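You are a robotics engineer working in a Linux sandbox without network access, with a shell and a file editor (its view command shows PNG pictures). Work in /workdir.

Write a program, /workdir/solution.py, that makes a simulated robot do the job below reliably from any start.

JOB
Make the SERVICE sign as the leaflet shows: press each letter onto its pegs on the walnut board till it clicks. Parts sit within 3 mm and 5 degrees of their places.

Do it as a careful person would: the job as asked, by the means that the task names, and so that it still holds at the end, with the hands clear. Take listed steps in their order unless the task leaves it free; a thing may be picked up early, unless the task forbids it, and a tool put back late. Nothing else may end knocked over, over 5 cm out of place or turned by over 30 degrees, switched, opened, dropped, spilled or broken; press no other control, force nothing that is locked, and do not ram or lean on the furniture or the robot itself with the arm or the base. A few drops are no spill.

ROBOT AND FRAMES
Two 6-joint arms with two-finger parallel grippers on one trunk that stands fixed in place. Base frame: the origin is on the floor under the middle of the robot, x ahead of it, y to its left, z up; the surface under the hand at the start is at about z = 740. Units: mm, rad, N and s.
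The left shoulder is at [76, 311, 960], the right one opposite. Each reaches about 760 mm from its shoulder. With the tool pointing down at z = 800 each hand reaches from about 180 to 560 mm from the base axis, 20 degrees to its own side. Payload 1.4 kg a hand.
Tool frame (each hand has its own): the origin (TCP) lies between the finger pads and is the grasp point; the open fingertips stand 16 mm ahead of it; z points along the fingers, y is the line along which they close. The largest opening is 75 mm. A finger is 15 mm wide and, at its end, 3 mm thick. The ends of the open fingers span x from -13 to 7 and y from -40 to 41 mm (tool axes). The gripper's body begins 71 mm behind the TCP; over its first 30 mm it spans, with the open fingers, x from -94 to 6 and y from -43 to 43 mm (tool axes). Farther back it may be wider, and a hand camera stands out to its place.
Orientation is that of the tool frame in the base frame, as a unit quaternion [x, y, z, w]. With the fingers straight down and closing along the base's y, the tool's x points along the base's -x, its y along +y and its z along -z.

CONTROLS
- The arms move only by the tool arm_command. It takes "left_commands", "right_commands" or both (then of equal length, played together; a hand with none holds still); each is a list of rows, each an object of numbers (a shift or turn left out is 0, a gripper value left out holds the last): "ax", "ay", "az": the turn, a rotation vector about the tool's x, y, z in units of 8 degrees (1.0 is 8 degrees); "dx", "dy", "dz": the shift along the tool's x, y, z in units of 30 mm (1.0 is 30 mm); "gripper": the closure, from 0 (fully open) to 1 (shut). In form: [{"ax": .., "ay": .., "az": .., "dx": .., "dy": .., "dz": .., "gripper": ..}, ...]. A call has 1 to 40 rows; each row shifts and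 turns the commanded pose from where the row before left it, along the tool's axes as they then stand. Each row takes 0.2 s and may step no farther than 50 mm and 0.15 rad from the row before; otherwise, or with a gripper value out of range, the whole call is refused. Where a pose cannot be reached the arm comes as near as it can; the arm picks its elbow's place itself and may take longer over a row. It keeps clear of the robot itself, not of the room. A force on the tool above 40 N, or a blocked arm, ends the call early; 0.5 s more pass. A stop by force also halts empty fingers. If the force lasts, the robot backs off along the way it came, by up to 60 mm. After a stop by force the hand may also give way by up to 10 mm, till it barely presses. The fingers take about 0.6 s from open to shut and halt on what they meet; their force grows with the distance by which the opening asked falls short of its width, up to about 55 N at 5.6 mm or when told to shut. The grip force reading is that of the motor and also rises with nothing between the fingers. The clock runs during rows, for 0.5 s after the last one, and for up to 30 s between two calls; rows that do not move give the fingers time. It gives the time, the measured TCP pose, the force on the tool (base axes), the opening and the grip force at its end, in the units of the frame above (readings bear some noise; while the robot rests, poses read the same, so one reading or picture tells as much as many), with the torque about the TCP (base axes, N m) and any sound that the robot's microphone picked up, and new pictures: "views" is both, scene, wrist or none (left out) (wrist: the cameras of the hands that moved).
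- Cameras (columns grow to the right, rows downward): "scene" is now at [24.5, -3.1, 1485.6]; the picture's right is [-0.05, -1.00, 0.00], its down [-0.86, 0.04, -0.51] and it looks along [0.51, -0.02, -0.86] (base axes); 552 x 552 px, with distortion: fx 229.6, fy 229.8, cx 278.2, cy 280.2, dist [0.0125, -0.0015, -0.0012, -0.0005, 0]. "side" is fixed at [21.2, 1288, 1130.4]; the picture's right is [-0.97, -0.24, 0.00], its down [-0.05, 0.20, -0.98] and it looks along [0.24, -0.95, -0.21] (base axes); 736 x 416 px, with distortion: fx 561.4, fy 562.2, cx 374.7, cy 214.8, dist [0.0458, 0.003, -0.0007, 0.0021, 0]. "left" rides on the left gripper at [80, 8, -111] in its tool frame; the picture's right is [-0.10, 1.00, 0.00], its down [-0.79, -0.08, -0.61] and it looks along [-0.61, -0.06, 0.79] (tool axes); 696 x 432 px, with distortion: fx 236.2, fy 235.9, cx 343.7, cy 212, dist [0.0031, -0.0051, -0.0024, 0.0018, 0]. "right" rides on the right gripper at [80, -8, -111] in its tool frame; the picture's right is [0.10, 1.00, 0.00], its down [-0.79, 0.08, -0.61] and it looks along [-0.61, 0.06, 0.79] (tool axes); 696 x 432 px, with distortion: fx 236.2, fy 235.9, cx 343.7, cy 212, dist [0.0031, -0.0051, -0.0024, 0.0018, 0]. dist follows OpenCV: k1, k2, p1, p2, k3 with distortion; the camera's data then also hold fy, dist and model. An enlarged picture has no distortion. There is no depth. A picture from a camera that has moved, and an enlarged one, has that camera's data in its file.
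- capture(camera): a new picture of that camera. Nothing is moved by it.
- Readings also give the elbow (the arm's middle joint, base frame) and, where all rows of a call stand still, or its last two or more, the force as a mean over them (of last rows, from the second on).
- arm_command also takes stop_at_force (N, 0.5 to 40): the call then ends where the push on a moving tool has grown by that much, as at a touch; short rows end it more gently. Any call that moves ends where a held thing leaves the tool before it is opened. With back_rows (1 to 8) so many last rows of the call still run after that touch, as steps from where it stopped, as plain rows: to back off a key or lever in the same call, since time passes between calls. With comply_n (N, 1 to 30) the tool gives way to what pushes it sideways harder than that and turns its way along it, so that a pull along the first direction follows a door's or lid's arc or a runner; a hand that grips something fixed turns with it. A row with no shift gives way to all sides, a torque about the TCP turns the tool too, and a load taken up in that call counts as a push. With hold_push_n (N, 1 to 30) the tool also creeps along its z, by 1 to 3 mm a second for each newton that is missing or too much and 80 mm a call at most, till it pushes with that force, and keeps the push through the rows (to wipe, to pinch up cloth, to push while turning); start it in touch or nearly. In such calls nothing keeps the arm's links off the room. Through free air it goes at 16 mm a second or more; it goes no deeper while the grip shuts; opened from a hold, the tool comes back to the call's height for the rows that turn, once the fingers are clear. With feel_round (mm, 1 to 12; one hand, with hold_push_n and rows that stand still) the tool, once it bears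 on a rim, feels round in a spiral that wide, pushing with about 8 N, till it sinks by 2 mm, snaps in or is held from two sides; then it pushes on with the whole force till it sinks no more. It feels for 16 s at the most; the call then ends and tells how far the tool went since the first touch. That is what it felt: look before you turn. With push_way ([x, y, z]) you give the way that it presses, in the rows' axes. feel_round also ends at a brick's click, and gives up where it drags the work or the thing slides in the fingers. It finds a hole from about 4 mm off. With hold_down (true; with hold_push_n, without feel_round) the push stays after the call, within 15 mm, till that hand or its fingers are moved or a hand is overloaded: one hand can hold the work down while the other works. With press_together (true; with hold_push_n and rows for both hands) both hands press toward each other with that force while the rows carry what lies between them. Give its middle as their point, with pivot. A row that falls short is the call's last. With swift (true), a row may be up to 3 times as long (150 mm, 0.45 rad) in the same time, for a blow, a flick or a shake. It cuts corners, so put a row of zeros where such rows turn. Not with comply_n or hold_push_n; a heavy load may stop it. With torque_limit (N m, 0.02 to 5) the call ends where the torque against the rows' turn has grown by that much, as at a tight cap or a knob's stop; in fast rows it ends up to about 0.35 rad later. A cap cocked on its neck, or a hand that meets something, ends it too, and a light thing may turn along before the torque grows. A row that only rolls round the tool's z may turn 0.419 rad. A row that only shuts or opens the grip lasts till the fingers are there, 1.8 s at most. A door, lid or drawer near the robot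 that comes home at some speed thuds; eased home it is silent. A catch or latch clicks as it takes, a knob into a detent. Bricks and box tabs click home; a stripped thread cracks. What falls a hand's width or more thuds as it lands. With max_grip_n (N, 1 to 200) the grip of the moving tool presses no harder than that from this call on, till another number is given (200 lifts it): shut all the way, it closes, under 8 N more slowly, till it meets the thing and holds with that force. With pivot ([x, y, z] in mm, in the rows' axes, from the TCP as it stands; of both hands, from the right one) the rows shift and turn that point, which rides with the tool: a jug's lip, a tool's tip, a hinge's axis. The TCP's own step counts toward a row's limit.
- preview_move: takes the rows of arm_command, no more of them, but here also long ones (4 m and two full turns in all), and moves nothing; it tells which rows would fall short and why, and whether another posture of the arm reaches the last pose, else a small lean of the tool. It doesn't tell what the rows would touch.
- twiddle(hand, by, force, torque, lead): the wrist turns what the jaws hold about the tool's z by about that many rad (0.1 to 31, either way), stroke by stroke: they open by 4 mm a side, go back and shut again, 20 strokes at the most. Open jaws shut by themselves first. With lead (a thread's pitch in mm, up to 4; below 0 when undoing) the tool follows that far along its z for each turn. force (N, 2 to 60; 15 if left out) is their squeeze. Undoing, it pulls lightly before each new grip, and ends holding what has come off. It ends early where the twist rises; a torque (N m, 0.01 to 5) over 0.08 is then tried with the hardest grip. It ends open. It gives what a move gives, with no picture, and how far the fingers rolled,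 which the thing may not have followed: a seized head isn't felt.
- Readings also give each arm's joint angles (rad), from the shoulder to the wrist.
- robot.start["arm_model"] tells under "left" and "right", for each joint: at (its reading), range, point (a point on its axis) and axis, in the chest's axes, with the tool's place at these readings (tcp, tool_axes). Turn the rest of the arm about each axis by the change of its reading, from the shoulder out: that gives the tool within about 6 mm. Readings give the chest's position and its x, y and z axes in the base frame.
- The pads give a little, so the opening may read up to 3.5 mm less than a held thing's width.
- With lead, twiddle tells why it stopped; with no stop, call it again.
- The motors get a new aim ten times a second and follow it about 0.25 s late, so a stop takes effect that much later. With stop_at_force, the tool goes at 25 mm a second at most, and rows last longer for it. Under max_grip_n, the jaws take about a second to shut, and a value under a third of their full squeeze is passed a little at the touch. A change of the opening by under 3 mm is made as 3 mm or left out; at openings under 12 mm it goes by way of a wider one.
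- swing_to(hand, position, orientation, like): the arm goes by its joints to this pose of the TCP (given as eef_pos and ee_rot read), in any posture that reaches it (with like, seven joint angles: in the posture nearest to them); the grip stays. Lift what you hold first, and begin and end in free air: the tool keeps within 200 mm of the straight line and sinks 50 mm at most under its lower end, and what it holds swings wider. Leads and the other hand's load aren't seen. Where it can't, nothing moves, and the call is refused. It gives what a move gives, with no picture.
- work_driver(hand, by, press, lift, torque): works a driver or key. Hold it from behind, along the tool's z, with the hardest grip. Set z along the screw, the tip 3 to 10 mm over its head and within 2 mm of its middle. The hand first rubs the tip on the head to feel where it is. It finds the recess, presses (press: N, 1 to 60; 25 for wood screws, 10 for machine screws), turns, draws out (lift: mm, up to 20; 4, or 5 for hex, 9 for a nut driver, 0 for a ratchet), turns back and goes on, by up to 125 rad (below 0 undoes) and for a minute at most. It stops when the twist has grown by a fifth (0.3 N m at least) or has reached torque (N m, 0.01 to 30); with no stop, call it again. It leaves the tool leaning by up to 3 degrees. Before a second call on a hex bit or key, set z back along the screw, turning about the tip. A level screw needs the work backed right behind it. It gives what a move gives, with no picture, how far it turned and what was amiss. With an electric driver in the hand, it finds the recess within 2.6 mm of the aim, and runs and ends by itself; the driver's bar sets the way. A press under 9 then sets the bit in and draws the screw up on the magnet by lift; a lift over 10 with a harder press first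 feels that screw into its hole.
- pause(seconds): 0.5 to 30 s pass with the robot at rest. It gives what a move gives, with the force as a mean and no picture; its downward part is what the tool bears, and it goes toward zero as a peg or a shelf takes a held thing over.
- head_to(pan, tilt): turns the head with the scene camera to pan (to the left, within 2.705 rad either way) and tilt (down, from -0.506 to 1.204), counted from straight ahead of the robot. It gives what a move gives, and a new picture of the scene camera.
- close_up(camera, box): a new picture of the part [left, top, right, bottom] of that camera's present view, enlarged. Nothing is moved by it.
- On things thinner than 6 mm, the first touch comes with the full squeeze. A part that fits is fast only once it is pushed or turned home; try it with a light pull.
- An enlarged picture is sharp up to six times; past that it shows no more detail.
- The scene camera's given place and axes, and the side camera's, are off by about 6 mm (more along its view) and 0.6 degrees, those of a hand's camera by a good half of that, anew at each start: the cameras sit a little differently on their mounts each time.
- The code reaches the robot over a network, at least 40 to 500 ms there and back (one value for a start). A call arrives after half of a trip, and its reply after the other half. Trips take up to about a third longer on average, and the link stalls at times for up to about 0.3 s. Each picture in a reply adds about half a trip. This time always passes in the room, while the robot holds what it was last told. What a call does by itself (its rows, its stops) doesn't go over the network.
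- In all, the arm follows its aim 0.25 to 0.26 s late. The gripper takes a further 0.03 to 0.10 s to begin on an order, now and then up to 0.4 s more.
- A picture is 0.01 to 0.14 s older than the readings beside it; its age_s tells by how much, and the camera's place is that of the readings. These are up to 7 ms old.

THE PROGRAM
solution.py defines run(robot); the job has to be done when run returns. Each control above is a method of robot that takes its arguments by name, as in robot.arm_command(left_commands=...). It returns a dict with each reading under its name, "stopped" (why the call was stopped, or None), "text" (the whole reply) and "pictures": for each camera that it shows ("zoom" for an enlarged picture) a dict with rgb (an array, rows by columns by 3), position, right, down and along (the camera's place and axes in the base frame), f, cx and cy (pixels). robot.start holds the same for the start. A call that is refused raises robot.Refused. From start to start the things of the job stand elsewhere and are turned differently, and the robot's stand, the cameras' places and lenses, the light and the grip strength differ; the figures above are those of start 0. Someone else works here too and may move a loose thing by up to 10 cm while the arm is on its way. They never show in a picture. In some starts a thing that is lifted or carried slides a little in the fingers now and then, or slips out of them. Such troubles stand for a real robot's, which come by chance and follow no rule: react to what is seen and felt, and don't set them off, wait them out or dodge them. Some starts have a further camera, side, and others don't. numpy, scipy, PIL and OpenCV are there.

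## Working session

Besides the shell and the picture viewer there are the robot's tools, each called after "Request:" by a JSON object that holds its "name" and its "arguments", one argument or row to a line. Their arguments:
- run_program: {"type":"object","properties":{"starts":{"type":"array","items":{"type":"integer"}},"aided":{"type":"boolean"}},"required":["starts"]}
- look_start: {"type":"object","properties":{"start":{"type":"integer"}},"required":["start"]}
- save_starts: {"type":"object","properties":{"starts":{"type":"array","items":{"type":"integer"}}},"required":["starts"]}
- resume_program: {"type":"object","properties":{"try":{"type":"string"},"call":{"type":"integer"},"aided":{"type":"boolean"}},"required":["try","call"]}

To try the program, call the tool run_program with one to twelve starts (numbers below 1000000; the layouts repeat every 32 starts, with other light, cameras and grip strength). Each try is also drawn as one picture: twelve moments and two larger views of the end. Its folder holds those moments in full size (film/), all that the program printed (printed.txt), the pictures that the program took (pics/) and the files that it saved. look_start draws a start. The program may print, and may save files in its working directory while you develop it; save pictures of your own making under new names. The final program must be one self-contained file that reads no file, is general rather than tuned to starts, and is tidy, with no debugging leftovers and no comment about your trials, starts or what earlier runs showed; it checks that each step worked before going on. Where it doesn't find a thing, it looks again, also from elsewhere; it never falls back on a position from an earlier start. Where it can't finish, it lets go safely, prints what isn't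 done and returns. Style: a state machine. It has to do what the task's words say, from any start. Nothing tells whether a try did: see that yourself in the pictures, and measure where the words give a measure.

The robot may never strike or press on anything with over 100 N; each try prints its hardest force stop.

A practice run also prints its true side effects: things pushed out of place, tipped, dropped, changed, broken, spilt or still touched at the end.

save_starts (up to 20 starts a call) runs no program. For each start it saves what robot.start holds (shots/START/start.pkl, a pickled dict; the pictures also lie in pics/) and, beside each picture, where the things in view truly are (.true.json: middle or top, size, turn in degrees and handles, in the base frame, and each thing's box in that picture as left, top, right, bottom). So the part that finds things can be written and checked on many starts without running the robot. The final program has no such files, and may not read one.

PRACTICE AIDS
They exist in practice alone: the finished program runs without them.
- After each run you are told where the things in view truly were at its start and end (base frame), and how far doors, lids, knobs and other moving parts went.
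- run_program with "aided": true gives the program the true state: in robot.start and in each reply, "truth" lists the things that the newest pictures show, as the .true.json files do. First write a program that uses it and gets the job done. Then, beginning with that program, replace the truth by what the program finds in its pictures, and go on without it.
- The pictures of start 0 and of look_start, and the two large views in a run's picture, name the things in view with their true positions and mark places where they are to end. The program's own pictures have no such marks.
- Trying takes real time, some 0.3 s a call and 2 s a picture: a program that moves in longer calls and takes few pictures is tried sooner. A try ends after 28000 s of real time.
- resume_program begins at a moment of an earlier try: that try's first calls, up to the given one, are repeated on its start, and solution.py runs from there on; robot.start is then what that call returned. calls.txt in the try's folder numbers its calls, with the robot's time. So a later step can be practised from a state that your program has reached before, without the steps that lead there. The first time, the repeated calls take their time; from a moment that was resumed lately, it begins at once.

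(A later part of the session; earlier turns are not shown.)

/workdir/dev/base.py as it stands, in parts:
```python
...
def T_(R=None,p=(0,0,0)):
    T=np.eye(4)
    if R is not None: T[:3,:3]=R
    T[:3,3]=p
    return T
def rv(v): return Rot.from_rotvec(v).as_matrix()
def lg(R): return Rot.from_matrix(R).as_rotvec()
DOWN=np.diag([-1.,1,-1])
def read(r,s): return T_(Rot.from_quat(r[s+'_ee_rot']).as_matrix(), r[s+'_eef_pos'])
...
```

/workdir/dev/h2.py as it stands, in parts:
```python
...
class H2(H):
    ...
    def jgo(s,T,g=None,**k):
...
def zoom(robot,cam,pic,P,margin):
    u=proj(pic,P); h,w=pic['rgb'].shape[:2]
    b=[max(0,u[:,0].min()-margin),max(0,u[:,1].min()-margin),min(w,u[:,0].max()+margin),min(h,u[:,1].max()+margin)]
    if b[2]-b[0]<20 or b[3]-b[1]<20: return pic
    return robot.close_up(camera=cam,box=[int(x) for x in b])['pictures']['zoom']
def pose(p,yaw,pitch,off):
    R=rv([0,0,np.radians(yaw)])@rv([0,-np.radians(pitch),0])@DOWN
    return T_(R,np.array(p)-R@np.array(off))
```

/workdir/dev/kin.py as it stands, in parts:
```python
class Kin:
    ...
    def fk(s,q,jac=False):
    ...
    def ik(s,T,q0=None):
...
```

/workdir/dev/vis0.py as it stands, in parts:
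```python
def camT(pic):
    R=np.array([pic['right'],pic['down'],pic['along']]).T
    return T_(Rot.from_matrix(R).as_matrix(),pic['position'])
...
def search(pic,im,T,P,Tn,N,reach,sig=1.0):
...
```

View /workdir/view/a.png

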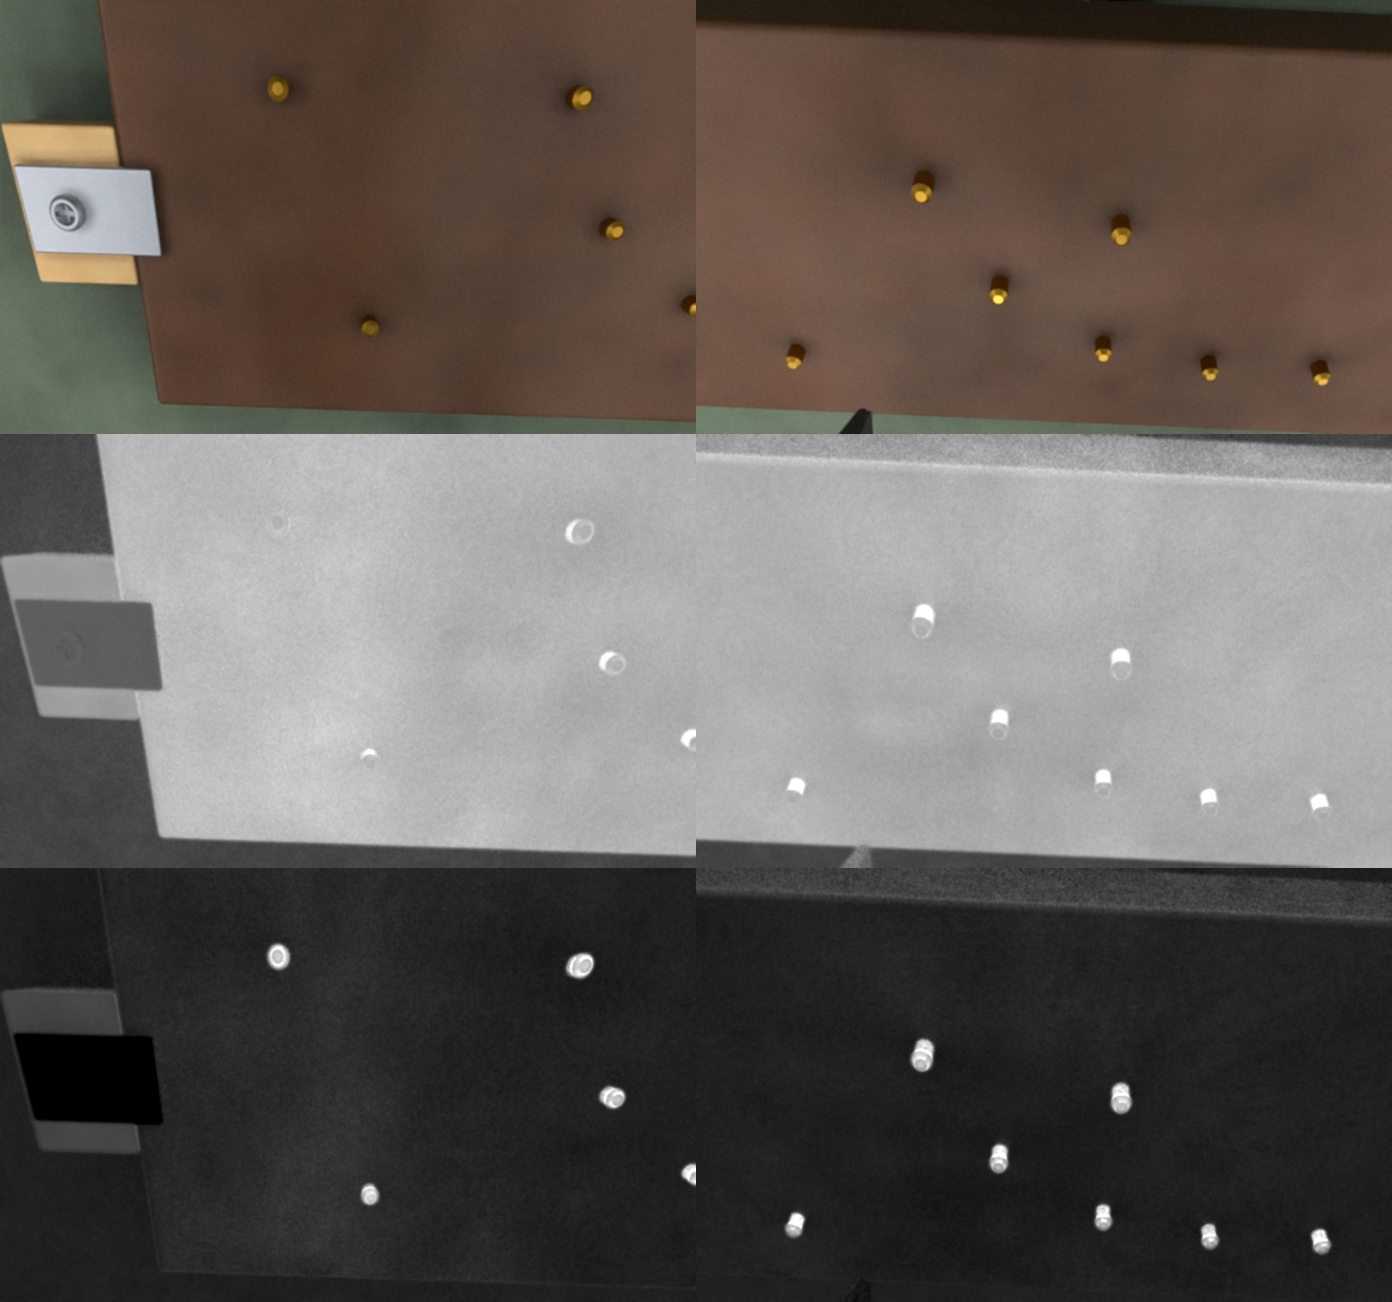

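```bash
cd /workdir; cat > dev/board_ba.py <<'EOF'
for f in ('base','vis0'): exec(open(f'dev/{f}.py').read())
from scipy.optimize import least_squares
D=[]
for f in ('data0.pkl',): D+=pickle.load(open(f,'rb'))
px=np.array([53.6,53.6,102.2,129.5,163.7,163.7,233,268.3,302.3,302.3,333.7,351.8,399,426.7])-235
py=np.array([29,-29,29,-29,27,-27,27,27,20.5,-20.5,0,-29,29,-29.])
PEG=np.c_[px,py,0*px+3.3]
B0=T_(rv([0,0,-np.pi/2]),(436.5,160-235,758))
def chans(p):
    im=cv2.GaussianBlur(p['rgb'].astype(np.float32),(0,0),.7); L=np.log(im+6)
    return L[...,0]-L[...,1],L[...,1]-L[...,2],L.mean(2)
def blobs(p):
    rg,gb,_=chans(p)
    m=(gb>0.52).astype(np.uint8)
    n,lab,st,ce=cv2.connectedComponentsWithStats(m)
    h,w=m.shape; out=[]
    for i in range(1,n):
        x,y,a,b,A=st[i]
        if A<5 or A>2500 or x<3 or y<3 or x+a>w-3 or y+b>h-3 or A<0.55*a*b: continue
        sub=np.clip((gb[y-2:y+b+2,x-2:x+a+2]-.35)/.3,0,1); Y,X=np.mgrid[y-2:y+b+2,x-2:x+a+2]
        out.append(((X*sub).sum()/sub.sum(),(Y*sub).sum()/sub.sum(),sub.sum()))
    return np.array(out)
V=[]
for i,(cam,t,p,r) in enumerate(D):
    if t!='board': continue
    if 'dist' not in p and cam!='scene': T=V[-1]['T'] if V[-1]['i']==i-1 else None
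    else: T=inv(camT(p))@B0
    if T is None: continue
    b=blobs(p)
    u=pix(p,app(T,PEG)); best=(0,)
    sc=p['f']/app(T,PEG)[:,2].mean()
    for a in np.radians(np.arange(-8,9,2)):
      Ta=T@T_(rv([0,0,a])); u=pix(p,app(Ta,PEG))
      for j in range(14):
        for k in range(len(b)):
            s=b[k,:2]-u[j]
            if np.linalg.norm(s)>35*sc: continue
            d=np.linalg.norm((u+s)[:,None]-b[None,:,:2],axis=2); v=np.exp(-(d.min(1)/(4*sc))**2).sum()
            if v>best[0]: best=(v,d,Ta)
    d=best[1]; T=best[2]
    for tol in (5,4,2,1):
        j=np.where(d.min(1)<tol*sc+.5)[0]; k=d.argmin(1)[j]
        x=least_squares(lambda x:np.r_[(pix(p,app(T@T_(rv(x[3:]),x[:3]),PEG[j]))-b[k,:2]).ravel(),x[3:]*10,x[:3]*.01],np.zeros(6),loss='soft_l1').x
        T=T@T_(rv(x[3:]),x[:3]); d=np.linalg.norm(pix(p,app(T,PEG))[:,None]-b[None,:,:2],axis=2)
    V.append(dict(i=i,p=p,T=T,j=j,u=b[k,:2],r=r,cam=cam)); print(i,cam,len(j),d.min(1)[j].mean().round(2),end=' | ')
dims=np.array([-233.5,233.5,-60,60,18.])
def edges(dims,T):
    x0,x1,y0,y1,h=dims; c=inv(T)[:3,3]; E=[]
    for k,(a,b,n) in enumerate([((x0,y0),(x0,y1),(-1,0)),((x1,y0),(x1,y1),(1,0)),((x0,y0),(x1,y0),(0,-1)),((x0,y1),(x1,y1),(0,1))]):
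        a,b,n=np.r_[a,0.],np.r_[b,0.],np.r_[n,0.]
        t=np.linspace(.03,.97,100 if k>1 else 30); 
        if k<2: t=t[np.abs(t-.5)>.3]
        P=a+np.outer(t,b-a); Tn=np.tile((b-a)/np.linalg.norm(b-a),(len(P),1)); N=np.tile(n,(len(P),1))
        vis=(c-a)@n/np.linalg.norm(c-P,axis=1)
        E.append((P,Tn,N,'rg',vis<-.02)); E.append((P,Tn,N,'l',vis>.15)); E.append((P-[0,0,h],Tn,N,'rg',vis>.15))
    return E
for it in range(3):
    for v in V:
        rg,gb,l=chans(v['p']); v['E']=[]
        for P,Tn,N,c,ok in edges(dims,v['T']):
            u,n,d,b=search(v['p'],rg if c=='rg' else l,v['T'],P,Tn,N,(6,3,2)[it])
            ok=ok&(b>.035)&(app(v['T'],P)[:,2]>30); v['E'].append((ok,(u+n*d[:,None])[ok],n[ok]))
    def unpack(x):
        pg=np.c_[x[:28].reshape(14,2),np.full(14,x[28])]; return pg,x[29:34],x[34:].reshape(-1,6)
    def res(x):
        pg,dm,X=unpack(x); R=[[100*(pg[0,1]-pg[1,1]-58),100*(dm[0]+dm[1]),100*(dm[2]+dm[3])]]
        for v,e in zip(V,X):
            T=v['T']@T_(rv(e[3:]),e[:3])
            R.append(2*(pix(v['p'],app(T,pg[v['j']]))-v['u']).ravel())
            for (P,*_),(ok,u,n) in zip(edges(dm,T),v['E']): R.append(.5*((pix(v['p'],app(T,P[ok]))-u)*n).sum(1))
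        return np.concatenate(R)
    x0=np.r_[PEG[:,:2].ravel(),PEG[0,2],dims,np.zeros(6*len(V))]
    s=least_squares(res,x0,loss='cauchy',f_scale=.3,x_scale='jac',max_nfev=12)
    PEG,dims,X=unpack(s.x)
    for v,e in zip(V,X): v['T']=v['T']@T_(rv(e[3:]),e[:3])
    print('\n',np.median(np.abs(s.fun)),dims); print(PEG.T)
for v in V:
    A=camT(v['p'])@v['T']
    print(v['i'],v['cam'],A[:3,3],np.degrees(lg(A[:3,:3]@B0[:3,:3].T)),inv(v['T'])[:3,3],np.abs(pix(v['p'],app(v['T'],PEG[v['j']]))-v['u']).mean().round(2))
pickle.dump((V,PEG,dims),open('ba0.pkl','wb'))
EOF
time python3 dev/board_ba.py
```

```text
9 scene 6 0.48 | 10 scene 6 0.56 | 11 scene 7 0.79 | 12 scene 14 0.26 | 28 left 14 0.54 | 29 left 5 0.51 | 30 left 9 0.43 | 31 left 5 0.79 | 32 left 13 0.43 | 33 left 6 0.58 | 44 right 9 0.61 | 45 right 4 0.86 | 46 right 7 0.38 | 47 right 4 0.32 | 48 right 9 0.49 | 49 right 4 0.23 | 50 right 12 0.67 | 51 right 7 1.05 | 52 right 10 0.47 | 53 right 6 0.75 | 54 right 13 0.48 | 55 right 7 0.78 | 56 right 14 0.7 | 57 right 6 1.34 | 58 right 8 0.45 | 59 right 6 0.78 | 60 right 14 0.49 | 61 right 6 0.58 | 
 0.4534525982957783 [-233.5   233.5   -60.     60.     19.85]
[[-181.4 -181.4 -132.8 -105.5  -71.3  -71.3   -2.    33.3   67.3   67.3   98.7  116.8  164.   191.7]
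 [  29.   -29.    29.   -29.    27.   -27.    27.    27.    20.5  -20.5    0.   -29.    29.   -29. ]
 [   3.3    3.3    3.3    3.3    3.3    3.3    3.3    3.3    3.3    3.3    3.3    3.3    3.3    3.3]]

 0.12500336511375063 [-233.5   233.5   -60.01   60.     20.38]
[[-181.33 -181.43 -132.86 -105.57  -71.27  -71.28   -2.     33.22   67.34   67.33   98.73  116.72  164.02  191.67]
 [  29.    -29.     29.39  -29.13   27.34  -26.84   26.77   26.69   20.54  -20.33    0.12  -29.05   29.11  -28.93]
 [   3.43    3.43    3.43    3.43    3.43    3.43    3.43    3.43    3.43    3.43    3.43    3.43    3.43    3.43]]

 0.1250849030911957 [-233.5   233.5   -60.01   60.     20.38]
[[-181.33 -181.43 -132.86 -105.57  -71.27  -71.28   -2.     33.22   67.34   67.33   98.73  116.72  164.02  191.67]
 [  29.    -29.     29.39  -29.13   27.34  -26.84   26.77   26.69   20.54  -20.33    0.12  -29.05   29.11  -28.93]
 [   3.43    3.43    3.43    3.43    3.43    3.43    3.43    3.43    3.43    3.43    3.43    3.43    3.43    3.43]]
9 scene [438.82 -75.53 752.51] [-0.32 -0.96 -0.14] [ -67.38 -402.12  740.33] 0.5
10 scene [439.01 -75.73 751.36] [-0.46 -1.34 -0.1 ] [ -66.05 -397.36  744.28] 0.56
11 scene [436.31 -75.45 756.26] [-0.02 -0.51  0.12] [ -73.01 -405.13  733.01] 0.48
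12 scene [437.93 -74.95 754.76] [-0.02 -0.62  0.14] [ -72.54 -405.35  735.28] 0.18
28 left [433.23 -79.1  763.13] [ 0.69 -1.29  1.55] [ -44.55 -106.92  141.32] 0.32
29 left [434.75 -77.13 763.97] [ 1.19 -0.1   2.  ] [ -44.81 -111.06  137.76] 0.41
30 left [431.02 -72.8  760.08] [1.68 0.11 0.96] [-172.62  -28.75  189.09] 0.23
31 left [432.22 -72.93 759.86] [ 1.75 -0.1   1.35] [-173.22  -28.17  189.29] 0.55
32 left [437.93 -76.06 761.07] [ 0.85 -1.07  1.84] [-132.46 -109.52  147.13] 0.27
33 left [437.25 -75.93 760.63] [ 0.83 -1.06  1.65] [-132.1  -109.38  147.5 ] 0.62
44 right [423.82 -73.09 763.49] [ 1.62 -1.44  4.53] [177.31 -30.49 182.47] 0.24
45 right [424.46 -73.1  760.23] [-0.19 -0.95  4.35] [182.86 -32.34 179.81] 0.4
46 right [427.63 -64.08 764.72] [ 1.43 -0.93  4.88] [235.25 -40.5  193.86] 0.25
47 right [428.56 -63.98 762.7 ] [ 0.31 -0.11  4.52] [239.13 -42.84 190.77] 0.31
48 right [427.99 -71.9  763.38] [-0.05 -1.65  4.1 ] [ 177.15 -116.01  148.67] 0.47
49 right [428.68 -71.84 761.68] [-0.97 -2.13  3.75] [ 180.28 -114.45  148.37] 0.12
50 right [429.49 -72.41 762.54] [ 1.84 -0.93  4.5 ] [ 89.57 -31.15 180.24] 0.28
51 right [429.46 -72.12 761.41] [ 1.43 -1.64  4.65] [ 91.12 -29.18 181.05] 0.36
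52 right [433.75 -61.93 763.37] [ 1.9  -0.68  5.1 ] [144.4  -39.58 193.48] 0.23
53 right [434.24 -61.74 762.05] [ 1.22 -0.82  4.6 ] [147.3  -38.41 193.03] 0.39
54 right [432.92 -69.96 763.63] [ 0.48 -1.31  4.28] [  85.87 -115.74  148.65] 0.42
55 right [432.38 -64.15 763.3 ] [ 0.16 -1.26  4.25] [  92.88 -115.77  148.29] 10.71
56 right [436.15 -71.17 761.07] [ 2.3  -0.76  4.56] [  1.63 -28.68 180.28] 0.31
57 right [438.79 -93.98 759.66] [ 1.86 -0.21  4.49] [-20.   -31.29 180.65] 42.47
58 right [440.48 -61.51 760.41] [ 2.53 -0.71  5.11] [ 50.43 -41.12 193.89] 0.26
59 right [440.24 -61.29 760.4 ] [1.47 1.71 4.79] [ 54.27 -48.85 191.1 ] 0.34
60 right [438.53 -69.16 764.2 ] [ 0.88 -0.89  4.36] [  -3.65 -115.12  146.23] 0.45
61 right [439.23 -69.06 763.84] [ 1.09 -0.5   4.57] [  -4.58 -116.78  145.71] 0.32
real	0m25.183s
user	0m27.030s
sys	0m0.358s
```

```bash
cd /workdir; cat >> dev/vis0.py <<'EOF'
def gn(res,x0,scale=.3,iters=6,eps=None,nfix=0):
    x=x0.copy()
    for it in range(iters):
        r=res(x); J=np.empty((len(r),len(x)))
        for k in range(len(x)):
            y=x.copy(); y[k]+=1e-5; J[:,k]=(res(y)-r)/1e-5
        d=np.zeros(len(x))
        for k in range(8):
            w=1/(1+((r+J@d)/(scale*(1+3/(1+it*8+k))))**2); w[:nfix]=1
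            A=J.T@(J*w[:,None]); d=-np.linalg.solve(A+1e-9*np.diag(np.diag(A))+1e-6*np.eye(len(x)),J.T@(w*r))
        x=x+d
    return x,res(x)
EOF
python3 - <<'EOF'
s=open('dev/board_ba.py').read()
s=s.replace("s=least_squares(res,x0,loss='cauchy',f_scale=.3,x_scale='jac',max_nfev=12)\n    PEG,dims,X=unpack(s.x)","xx,fun=gn(res,x0,iters=3,nfix=3)\n    PEG,dims,X=unpack(xx)").replace("s.fun","fun")
s=s.replace("if t!='board': continue","if t!='board' or i in (55,57): continue")
open('dev/board_ba.py','w').write(s)
EOF
time python3 dev/board_ba.py
```

```text
9 scene 6 0.48 | 10 scene 6 0.56 | 11 scene 7 0.79 | 12 scene 14 0.26 | 28 left 14 0.54 | 29 left 5 0.51 | 30 left 9 0.43 | 31 left 5 0.79 | 32 left 13 0.43 | 33 left 6 0.58 | 44 right 9 0.61 | 45 right 4 0.86 | 46 right 7 0.38 | 47 right 4 0.32 | 48 right 9 0.49 | 49 right 4 0.23 | 50 right 12 0.67 | 51 right 7 1.05 | 52 right 10 0.47 | 53 right 6 0.75 | 54 right 13 0.48 | 56 right 14 0.7 | 58 right 8 0.45 | 59 right 6 0.78 | 60 right 14 0.49 | 61 right 6 0.58 | 
 0.06690453616388488 [-234.5   234.5   -59.62   59.62   19.37]
[[-177.47 -177.41 -129.38 -102.35  -68.39  -68.37    0.24   34.86   68.57   68.55   99.59  117.07  164.33  191.27]
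 [  29.09  -28.91   29.11  -28.87   27.15  -25.85   26.2    26.21   20.24  -19.78    0.24  -28.79   29.23  -28.78]
 [   3.96    3.96    3.96    3.96    3.96    3.96    3.96    3.96    3.96    3.96    3.96    3.96    3.96    3.96]]

 0.06841989387381403 [-234.59  234.59  -59.63   59.63   19.42]
[[-177.5  -177.46 -129.4  -102.37  -68.38  -68.37    0.26   34.88   68.61   68.57   99.63  117.11  164.39  191.35]
 [  29.12  -28.88   29.13  -28.86   27.17  -25.85   26.2    26.22   20.25  -19.78    0.24  -28.8    29.24  -28.78]
 [   3.94    3.94    3.94    3.94    3.94    3.94    3.94    3.94    3.94    3.94    3.94    3.94    3.94    3.94]]

 0.06910494872991566 [-234.6   234.6   -59.63   59.63   19.42]
[[-177.5  -177.47 -129.4  -102.37  -68.38  -68.37    0.26   34.89   68.61   68.57   99.64  117.12  164.4   191.35]
 [  29.12  -28.88   29.13  -28.86   27.17  -25.85   26.2    26.23   20.25  -19.78    0.24  -28.8    29.24  -28.78]
 [   3.94    3.94    3.94    3.94    3.94    3.94    3.94    3.94    3.94    3.94    3.94    3.94    3.94    3.94]]
9 scene [432.61 -72.24 763.02] [ 0.04 -0.26  0.16] [ -70.78 -404.6   724.4 ] 0.04
10 scene [432.63 -72.32 762.82] [ 0.04 -0.37  0.16] [ -70.91 -403.21  725.37] 0.04
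11 scene [432.37 -72.58 763.17] [-0.07 -0.3   0.11] [ -69.33 -403.9   724.68] 0.07
12 scene [433.33 -72.13 762.73] [ 0.03 -0.17  0.17] [ -70.6  -406.5   724.03] 0.04
28 left [432.17 -76.59 764.35] [ 0.65 -1.13  1.51] [ -41.82 -106.38  139.84] 0.15
29 left [433.74 -74.29 764.02] [ 0.57 -1.56  1.61] [ -39.67 -106.89  140.98] 0.11
30 left [430.68 -69.06 761.41] [ 1.57 -0.35  0.97] [-168.47  -26.91  188.43] 0.07
31 left [431.56 -69.18 761.29] [ 1.48 -0.83  1.22] [-168.42  -25.57  189.16] 0.1
32 left [436.76 -72.69 762.36] [ 0.77 -0.89  1.78] [-128.75 -109.06  145.69] 0.17
33 left [436.42 -72.52 761.76] [ 0.85 -1.22  1.73] [-128.85 -108.1   146.65] 0.08
44 right [423.39 -73.25 765.34] [ 1.68 -1.05  4.59] [176.94 -31.5  180.65] 0.08
45 right [423.43 -73.16 765.13] [ 1.71 -1.39  4.62] [176.88 -30.58 181.07] 0.06
46 right [427.22 -64.54 765.93] [ 1.52 -1.33  4.91] [234.59 -38.86 193.2 ] 0.07
47 right [427.82 -63.95 765.92] [ 1.66 -1.53  4.7 ] [234.81 -37.95 193.94] 0.05
48 right [426.7 -72.  765. ] [ 0.15 -1.35  4.25] [ 176.29 -115.97  147.08] 0.14
49 right [425.96 -71.93 764.5 ] [ 0.01 -1.74  4.46] [ 176.37 -114.91  147.87] 0.06
50 right [429.03 -71.5  763.92] [ 1.91 -1.    4.55] [ 90.34 -30.65 179.02] 0.08
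51 right [429.05 -71.28 763.95] [ 1.92 -1.08  4.58] [ 90.52 -30.47 179.05] 0.09
52 right [433.35 -61.56 764.74] [ 2.06 -1.27  5.06] [144.42 -37.16 192.85] 0.1
53 right [433.69 -61.47 764.56] [ 2.08 -1.32  4.71] [144.76 -36.43 193.02] 0.09
54 right [431.69 -68.97 764.87] [ 0.56 -1.1   4.35] [  86.62 -115.26  147.09] 0.19
56 right [435.65 -69.18 762.59] [ 2.27 -0.6   4.57] [  3.79 -28.86 178.76] 0.1
58 right [439.68 -60.19 762.44] [ 2.12 -0.86  4.94] [ 53.43 -39.87 191.61] 0.1
59 right [439.67 -60.01 762.22] [ 2.3  -0.97  4.69] [ 53.28 -39.25 192.1 ] 0.04
60 right [437.29 -67.15 765.48] [ 0.85 -0.68  4.35] [  -1.45 -114.59  144.55] 0.17
61 right [437.2  -66.93 765.14] [ 0.83 -1.07  4.43] [  -1.29 -113.53  145.55] 0.09
real	0m23.264s
user	0m24.323s
sys	0m0.316s
```

```bash
cd /workdir; cat > /tmp/t.py <<'EOF'
for f in ('base','vis0','kin'): exec(open(f'dev/{f}.py').read())
V,PEG,dims=pickle.load(open('ba0.pkl','rb'))
F=pickle.load(open('fits0.pkl','rb'))
D=pickle.load(open('data0.pkl','rb'))
s=pickle.load(open('shots/0/start.pkl','rb'))
for side in ('right','left'):
    k=Kin(s,side); X0=inv(read(s,side))@camT(s['pictures'][side])
    print(X0)
    obs=[]
    for v in V:
        if v['cam']==side and 'dist' not in v['p']: obs.append((k.ik(read(v['r'],side))[0],v['T'],None))
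    for kk,p,T,cam in F:
        if cam!=side or kk in 'sc': continue
        d=[d for d in D if d[2]['f']==p['f'] and np.allclose(d[2]['position'],p['position'])][0]; t=d[1]
        obs.append((k.ik(read(d[3],side))[0],T,T_(rv([0,0,np.radians(t['yaw'])]),(t['centre'][0],t['centre'][1],759))))
    def res(x,pr=True):
        B=T_(rv([0,0,-np.pi/2+x[14]]),(435+x[12],-72+x[13],760)); X=X0@T_(rv(x[9:12]),x[6:9]); R=[]
        for q,T,O in obs:
            A=k.fk(q+x[:6])@X@T; O=B if O is None else O
            R.append(np.r_[A[:3,3]-O[:3,3],np.degrees(lg(A[:3,:3]@O[:3,:3].T))*2])
        if not pr: return np.array(R)
        return np.r_[np.ravel(R),x[:6]*10,x[6:9]/3,x[9:12]*200,x[14]*300]
    x,r=gn(res,np.zeros(15),scale=5)
    print(side,np.degrees(x[:6]),x[6:9],np.degrees(x[9:12]),x[12:]); print(res(x,False)*[1,1,1,.5,.5,.5])
EOF
python3 /tmp/t.py
```

```text
[[   0.09   -0.79   -0.61   80.17]
 [   1.      0.07    0.06   -7.46]
 [  -0.     -0.61    0.79 -110.59]
 [   0.      0.      0.      1.  ]]
right [ 0.26  0.62 -0.7   1.01  1.2   4.75] [ 2.09 -3.35 -3.2 ] [ 0.57 -0.15 -0.15] [-5.01  6.02 -0.  ]
[[-1.52 -1.21 -0.34  0.21 -0.14  0.08]
 [ 0.53 -1.13 -0.4  -0.01 -0.42  0.11]
 [ 2.91 -2.15  1.45  0.24 -0.5  -0.31]
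 [-1.94  0.32 -0.04  0.35 -0.11  0.04]
 [ 0.17  0.99  0.74  0.3  -0.59  0.11]
 [-0.89  1.39  0.38  0.45 -0.47  0.14]
 [ 1.1   1.65  1.24  0.7  -0.5  -0.25]
 [-1.34  4.38 -0.17  0.58 -0.28  0.4 ]
 [-3.56  0.36 -0.2   0.09  0.13 -0.03]
 [-0.05  2.85  2.88 -4.    0.32  0.21]
 [-0.53 -0.35  0.49  0.88  0.43 -0.12]
 [-0.29  1.81  1.9  -0.39 -0.62  0.04]
 [-1.65 -3.79 -0.72 -0.5  -0.34  0.04]
 [-5.05  0.42 -1.9   0.37  0.3   0.11]
 [-0.24 -0.05 -1.28 -0.85 -0.32  0.11]
 [-1.39 -2.05 -1.8   0.41 -0.78 -0.28]
 [-0.21 -0.54  0.12 -0.34 -0.2  -0.04]]
[[  -0.1    -0.79   -0.61   80.67]
 [   1.     -0.08   -0.06    8.2 ]
 [   0.     -0.61    0.79 -110.06]
 [   0.      0.      0.      1.  ]]
left [-0.87  1.09 -0.32 -0.37 -2.29 -2.29] [ 1.23  3.22 -3.19] [-0.35  0.06  0.03] [-2.88  1.17 -0.  ]
[[ 0.22 -0.53  1.16 -0.05 -0.12 -0.22]
 [-0.5   0.85  1.52 -0.27  0.45 -0.26]
 [ 0.28 -0.3   1.64  0.02  0.05 -0.05]
 [ 0.7  -0.67 -1.51 -0.    0.34 -0.03]
 [ 0.38 -0.71 -0.65  0.24 -0.44 -0.2 ]
 [-0.8   0.72 -0.97  0.29  0.55  0.34]
 [ 0.09  0.7  -1.88  0.18  1.02  0.28]]
```

```bash
cd /workdir; cat dev/base.py dev/kin.py dev/h2.py > solution.py; cat >> solution.py <<'EOF'
def run(robot):
    hs={s:H2(robot,s) for s in ('left','right')}
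    D=[]
    for s,sg in (('left',1),('right',-1)):
        hs[s].jgo(T_(DOWN,(330,sg*330,900)))
    for s in hs:
        r=hs[s].r
        p=robot.close_up(camera=s,box=[238,130,458,266])['pictures']['zoom']
        D.append((s,'fingers',p,{a:b for a,b in r.items() if a!='pictures'}))
    box=np.array([[a,b,0] for a in (-42,42) for b in (-42,42)])
    for side in hs:
        h=hs[side]
        for t in robot.start['truth']:
            c=np.array(t['centre'])
            if (c[1]>0)!=(side=='left') or t['name'] not in ('letter s','letter c','letter r'): continue
            d=np.hypot(c[1]-h.kin.pt[0][1],c[0]-60)
            if c[0]<275 or d>420: continue
            b=np.degrees(np.arctan2(c[1]-h.kin.pt[0][1],c[0]-60))
            for yaw,pitch,off in [(0,-10,(35,0,65)),(-70,5,(30,0,60)),(0,10,(25,0,60)),(70,5,(30,0,60))]:
                T=pose(c+[0,0,10],b+yaw,pitch,off)
                if h.kin.ik(T)[1]>0.5: continue
                r=h.jgo(T,views='wrist')
                if h.bad: break
                D.append((side,t,zoom(robot,side,r['pictures'][side],c+box*.9,16),{a:b for a,b in r.items() if a!='pictures'}))
    pickle.dump(D,open('data.pkl','wb'))
EOF
```

```text
(no output)
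```

Request:
{"name": "run_program", "arguments": {
  "starts": [9,14,22,10,1,3,4,13],
  "aided": true
}}

```text
start 9: the program ran to its end; ended at 56 s after 28 calls; force stops 0; side effects: none; picture: runs/011_start9/film.png
truly, at the start (base frame, mm): letter s middle [308.0, 207.0, 749.0], turned -164.0 degrees; letter e middle [490.0, 352.0, 749.0], turned -168.0 degrees; letter r middle [280.0, -234.0, 749.0], turned -103.0 degrees; letter v middle [517.0, -503.0, 749.0], turned -99.0 degrees; letter i middle [432.0, 254.0, 747.0], turned -15.0 degrees; letter c middle [334.0, 430.0, 749.0], turned 82.0 degrees; letter e middle [577.0, -309.0, 749.0], turned -158.0 degrees; letter f middle [412.0, -392.0, 749.0], turned -96.0 degrees; letter l middle [565.0, 130.0, 749.0], turned -95.0 degrees
truly, at the end (base frame, mm): letter s middle [308.0, 207.0, 749.0], turned -164.0 degrees; letter e middle [490.0, 352.0, 749.0], turned -168.0 degrees; letter r middle [280.0, -234.0, 749.0], turned -103.0 degrees; letter v middle [517.0, -503.0, 749.0], turned -99.0 degrees; letter i middle [432.0, 254.0, 747.0], turned -15.0 degrees; letter c middle [334.0, 430.0, 749.0], turned 82.0 degrees; letter e middle [577.0, -309.0, 749.0], turned -158.0 degrees; letter f middle [412.0, -392.0, 749.0], turned -96.0 degrees; letter l middle [565.0, 130.0, 749.0], turned -95.0 degrees

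start 14: the program ran to its end; ended at 39 s after 20 calls; force stops 0; side effects: none; picture: runs/011_start14/film.png
truly, at the start (base frame, mm): letter s middle [387.0, 418.0, 749.0], turned 163.0 degrees; letter e middle [392.0, 293.0, 749.0], turned -59.0 degrees; letter r middle [287.0, -451.0, 749.0], turned -69.0 degrees; letter v middle [498.0, -570.0, 749.0], turned 175.0 degrees; letter i middle [477.0, 402.0, 747.0], turned -96.0 degrees; letter c middle [367.0, -3.0, 749.0], turned -175.0 degrees; letter e middle [336.0, -261.0, 749.0], turned 114.0 degrees; letter f middle [462.0, -392.0, 749.0], turned -96.0 degrees
truly, at the end (base frame, mm): letter s middle [387.0, 418.0, 749.0], turned 163.0 degrees; letter e middle [392.0, 293.0, 749.0], turned -59.0 degrees; letter r middle [287.0, -451.0, 749.0], turned -69.0 degrees; letter v middle [498.0, -570.0, 749.0], turned 175.0 degrees; letter i middle [477.0, 402.0, 747.0], turned -96.0 degrees; letter c middle [367.0, -3.0, 749.0], turned -175.0 degrees; letter e middle [336.0, -261.0, 749.0], turned 114.0 degrees; letter f middle [462.0, -392.0, 749.0], turned -96.0 degrees; letter l middle [615.0, 130.0, 749.0], turned -95.0 degrees

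start 22: the program ran to its end; ended at 26 s after 12 calls; force stops 0; side effects: none; picture: runs/011_start22/film.png
truly, at the start (base frame, mm): letter s middle [505.0, 281.0, 749.0], turned -49.0 degrees; letter e middle [275.0, 132.0, 749.0], turned 20.0 degrees; letter r middle [578.0, -158.0, 749.0], turned 32.0 degrees; letter v middle [354.0, -543.0, 749.0], turned -37.0 degrees; letter i middle [332.0, 252.0, 747.0], turned 176.0 degrees; letter c middle [365.0, 438.0, 749.0], turned -1.0 degrees; letter e middle [547.0, -356.0, 749.0], turned 173.0 degrees; letter f middle [412.0, -392.0, 749.0], turned -96.0 degrees
truly, at the end (base frame, mm): letter s middle [505.0, 281.0, 749.0], turned -49.0 degrees; letter e middle [275.0, 132.0, 749.0], turned 20.0 degrees; letter r middle [578.0, -158.0, 749.0], turned 32.0 degrees; letter v middle [354.0, -543.0, 749.0], turned -37.0 degrees; letter i middle [332.0, 252.0, 747.0], turned 176.0 degrees; letter c middle [365.0, 438.0, 749.0], turned -1.0 degrees; letter e middle [547.0, -356.0, 749.0], turned 173.0 degrees; letter f middle [412.0, -392.0, 749.0], turned -96.0 degrees; letter l middle [565.0, 130.0, 749.0], turned -95.0 degrees

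start 10: the program ran to its end; ended at 52 s after 20 calls; force stops 0; side effects: none; picture: runs/011_start10/film.png
truly, at the start (base frame, mm): letter s middle [601.0, -7.0, 749.0], turned 25.0 degrees; letter e middle [530.0, 450.0, 749.0], turned 168.0 degrees; letter r middle [322.0, -115.0, 749.0], turned -39.0 degrees; letter v middle [616.0, -274.0, 749.0], turned -173.0 degrees; letter i middle [310.0, 194.0, 747.0], turned -64.0 degrees; letter c middle [443.0, 354.0, 749.0], turned -111.0 degrees; letter e middle [597.0, -121.0, 749.0], turned -28.0 degrees; letter f middle [412.0, -292.0, 749.0], turned -96.0 degrees; letter l middle [565.0, 230.0, 749.0], turned -95.0 degrees
truly, at the end (base frame, mm): letter s middle [601.0, -7.0, 749.0], turned 25.0 degrees; letter e middle [530.0, 450.0, 749.0], turned 168.0 degrees; letter r middle [322.0, -115.0, 749.0], turned -39.0 degrees; letter v middle [616.0, -274.0, 749.0], turned -173.0 degrees; letter i middle [310.0, 194.0, 747.0], turned -64.0 degrees; letter c middle [443.0, 354.0, 749.0], turned -111.0 degrees; letter e middle [597.0, -121.0, 749.0], turned -28.0 degrees; letter l middle [565.0, 230.0, 749.0], turned -95.0 degrees; letter f middle [412.0, -292.0, 749.0], turned -96.0 degrees; leaflet middle [797.0, 119.0, 873.0], turned -84.0 degrees

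start 1: the program ran to its end; ended at 6 s after 4 calls; force stops 0; side effects: none; picture: runs/011_start1/film.png
truly, at the start (base frame, mm): letter s middle [589.0, -81.0, 749.0], turned 102.0 degrees; letter e middle [352.0, 163.0, 749.0], turned -84.0 degrees; letter r middle [409.0, -602.0, 749.0], turned -110.0 degrees; letter v middle [579.0, -279.0, 749.0], turned -111.0 degrees; letter i middle [289.0, -118.0, 747.0], turned 108.0 degrees; letter c middle [518.0, 339.0, 749.0], turned -101.0 degrees; letter e middle [318.0, -209.0, 749.0], turned 100.0 degrees; letter f middle [412.0, -492.0, 749.0], turned -96.0 degrees; letter l middle [565.0, 30.0, 749.0], turned -95.0 degrees
truly, at the end (base frame, mm): letter s middle [589.0, -81.0, 749.0], turned 102.0 degrees; letter e middle [352.0, 163.0, 749.0], turned -84.0 degrees; letter r middle [409.0, -602.0, 749.0], turned -110.0 degrees; letter v middle [579.0, -279.0, 749.0], turned -111.0 degrees; letter i middle [289.0, -118.0, 747.0], turned 108.0 degrees; letter c middle [518.0, 339.0, 749.0], turned -101.0 degrees; letter e middle [318.0, -209.0, 749.0], turned 100.0 degrees; letter f middle [412.0, -492.0, 749.0], turned -96.0 degrees; letter l middle [565.0, 30.0, 749.0], turned -95.0 degrees

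start 3: the program ran to its end; ended at 46 s after 20 calls; force stops 0; side effects: none; picture: runs/011_start3/film.png
truly, at the start (base frame, mm): letter s middle [401.0, 382.0, 749.0], turned 34.0 degrees; letter e middle [547.0, 359.0, 749.0], turned -88.0 degrees; letter r middle [577.0, -278.0, 749.0], turned -80.0 degrees; letter v middle [602.0, -437.0, 749.0], turned -3.0 degrees; letter i middle [576.0, 58.0, 747.0], turned 41.0 degrees; letter c middle [312.0, 106.0, 749.0], turned 30.0 degrees; letter e middle [612.0, -196.0, 749.0], turned 98.0 degrees; letter f middle [462.0, -292.0, 749.0], turned -96.0 degrees; letter l middle [615.0, 230.0, 749.0], turned -95.0 degrees
truly, at the end (base frame, mm): letter s middle [401.0, 382.0, 749.0], turned 34.0 degrees; letter e middle [547.0, 359.0, 749.0], turned -88.0 degrees; letter r middle [577.0, -278.0, 749.0], turned -80.0 degrees; letter v middle [602.0, -437.0, 749.0], turned -3.0 degrees; letter i middle [576.0, 58.0, 747.0], turned 41.0 degrees; letter c middle [312.0, 106.0, 749.0], turned 30.0 degrees; letter e middle [612.0, -196.0, 749.0], turned 98.0 degrees; letter f middle [462.0, -292.0, 749.0], turned -96.0 degrees; letter l middle [615.0, 230.0, 749.0], turned -95.0 degrees

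start 4: the program ran to its end; ended at 6 s after 4 calls; force stops 0; side effects: none; picture: runs/011_start4/film.png
truly, at the start (base frame, mm): letter s middle [671.0, -66.0, 749.0], turned -16.0 degrees; letter e middle [318.0, -85.0, 749.0], turned 175.0 degrees; letter r middle [652.0, -174.0, 749.0], turned -29.0 degrees; letter v middle [287.0, -505.0, 749.0], turned -55.0 degrees; letter i middle [619.0, 379.0, 747.0], turned -125.0 degrees; letter c middle [495.0, 301.0, 749.0], turned -111.0 degrees; letter e middle [357.0, -337.0, 749.0], turned 144.0 degrees; letter l middle [615.0, 80.0, 749.0], turned -95.0 degrees; letter f middle [462.0, -442.0, 749.0], turned -96.0 degrees
truly, at the end (base frame, mm): letter s middle [671.0, -66.0, 749.0], turned -16.0 degrees; letter e middle [318.0, -85.0, 749.0], turned 175.0 degrees; letter r middle [652.0, -174.0, 749.0], turned -29.0 degrees; letter v middle [287.0, -505.0, 749.0], turned -55.0 degrees; letter i middle [619.0, 379.0, 747.0], turned -125.0 degrees; letter c middle [495.0, 301.0, 749.0], turned -111.0 degrees; letter e middle [357.0, -337.0, 749.0], turned 144.0 degrees; letter f middle [462.0, -442.0, 749.0], turned -96.0 degrees; letter l middle [615.0, 80.0, 749.0], turned -95.0 degrees

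start 13: the program ran to its end; ended at 22 s after 12 calls; force stops 0; side effects: none; picture: runs/011_start13/film.png
truly, at the start (base frame, mm): letter s middle [258.0, 10.0, 749.0], turned 79.0 degrees; letter e middle [545.0, 186.0, 749.0], turned -150.0 degrees; letter r middle [574.0, -288.0, 749.0], turned -69.0 degrees; letter v middle [595.0, -413.0, 749.0], turned -7.0 degrees; letter i middle [490.0, 293.0, 747.0], turned -60.0 degrees; letter c middle [352.0, 225.0, 749.0], turned -9.0 degrees; letter e middle [636.0, -587.0, 749.0], turned 136.0 degrees; letter f middle [412.0, -442.0, 749.0], turned -96.0 degrees
truly, at the end (base frame, mm): letter s middle [258.0, 10.0, 749.0], turned 79.0 degrees; letter e middle [545.0, 186.0, 749.0], turned -150.0 degrees; letter r middle [574.0, -288.0, 749.0], turned -69.0 degrees; letter v middle [595.0, -413.0, 749.0], turned -7.0 degrees; letter i middle [490.0, 293.0, 747.0], turned -60.0 degrees; letter c middle [352.0, 225.0, 749.0], turned -9.0 degrees; letter e middle [636.0, -587.0, 749.0], turned 136.0 degrees; letter f middle [412.0, -442.0, 749.0], turned -96.0 degrees; letter l middle [565.0, 80.0, 749.0], turned -95.0 degrees
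```

```bash
cd /workdir; cat > /tmp/t.py <<'EOF'
for f in ('base','vis0'): exec(open(f'dev/{f}.py').read())
import glob
ims=[]
for f in sorted(glob.glob('runs/011_*/data.pkl')):
    D=pickle.load(open(f,'rb'))
    print(f,[d[1] if isinstance(d[1],str) else d[1]['name'][-1] for d in D])
    ims+=[cv2.resize(d[2]['rgb'][...,::-1],None,fx=.55,fy=.55,interpolation=cv2.INTER_AREA) for d in D[:2]]
cv2.imwrite('view/a.png',np.vstack([np.hstack(ims[i*4:i*4+4]) for i in range(4)]))
EOF
python3 /tmp/t.py
```

```text
runs/011_start1/data.pkl ['fingers', 'fingers']
runs/011_start10/data.pkl ['fingers', 'fingers', 'c', 'c', 'c', 'c', 'r', 'r', 'r', 'r']
runs/011_start13/data.pkl ['fingers', 'fingers', 'c', 'c', 'c', 'c']
runs/011_start14/data.pkl ['fingers', 'fingers', 's', 's', 's', 's', 'r', 'r', 'r', 'r']
runs/011_start22/data.pkl ['fingers', 'fingers', 'c', 'c', 'c', 'c']
runs/011_start3/data.pkl ['fingers', 'fingers', 's', 's', 's', 's', 'c', 'c', 'c', 'c']
runs/011_start4/data.pkl ['fingers', 'fingers']
runs/011_start9/data.pkl ['fingers', 'fingers', 's', 's', 's', 's', 'c', 'c', 'c', 'c', 'r', 'r', 'r', 'r']
```

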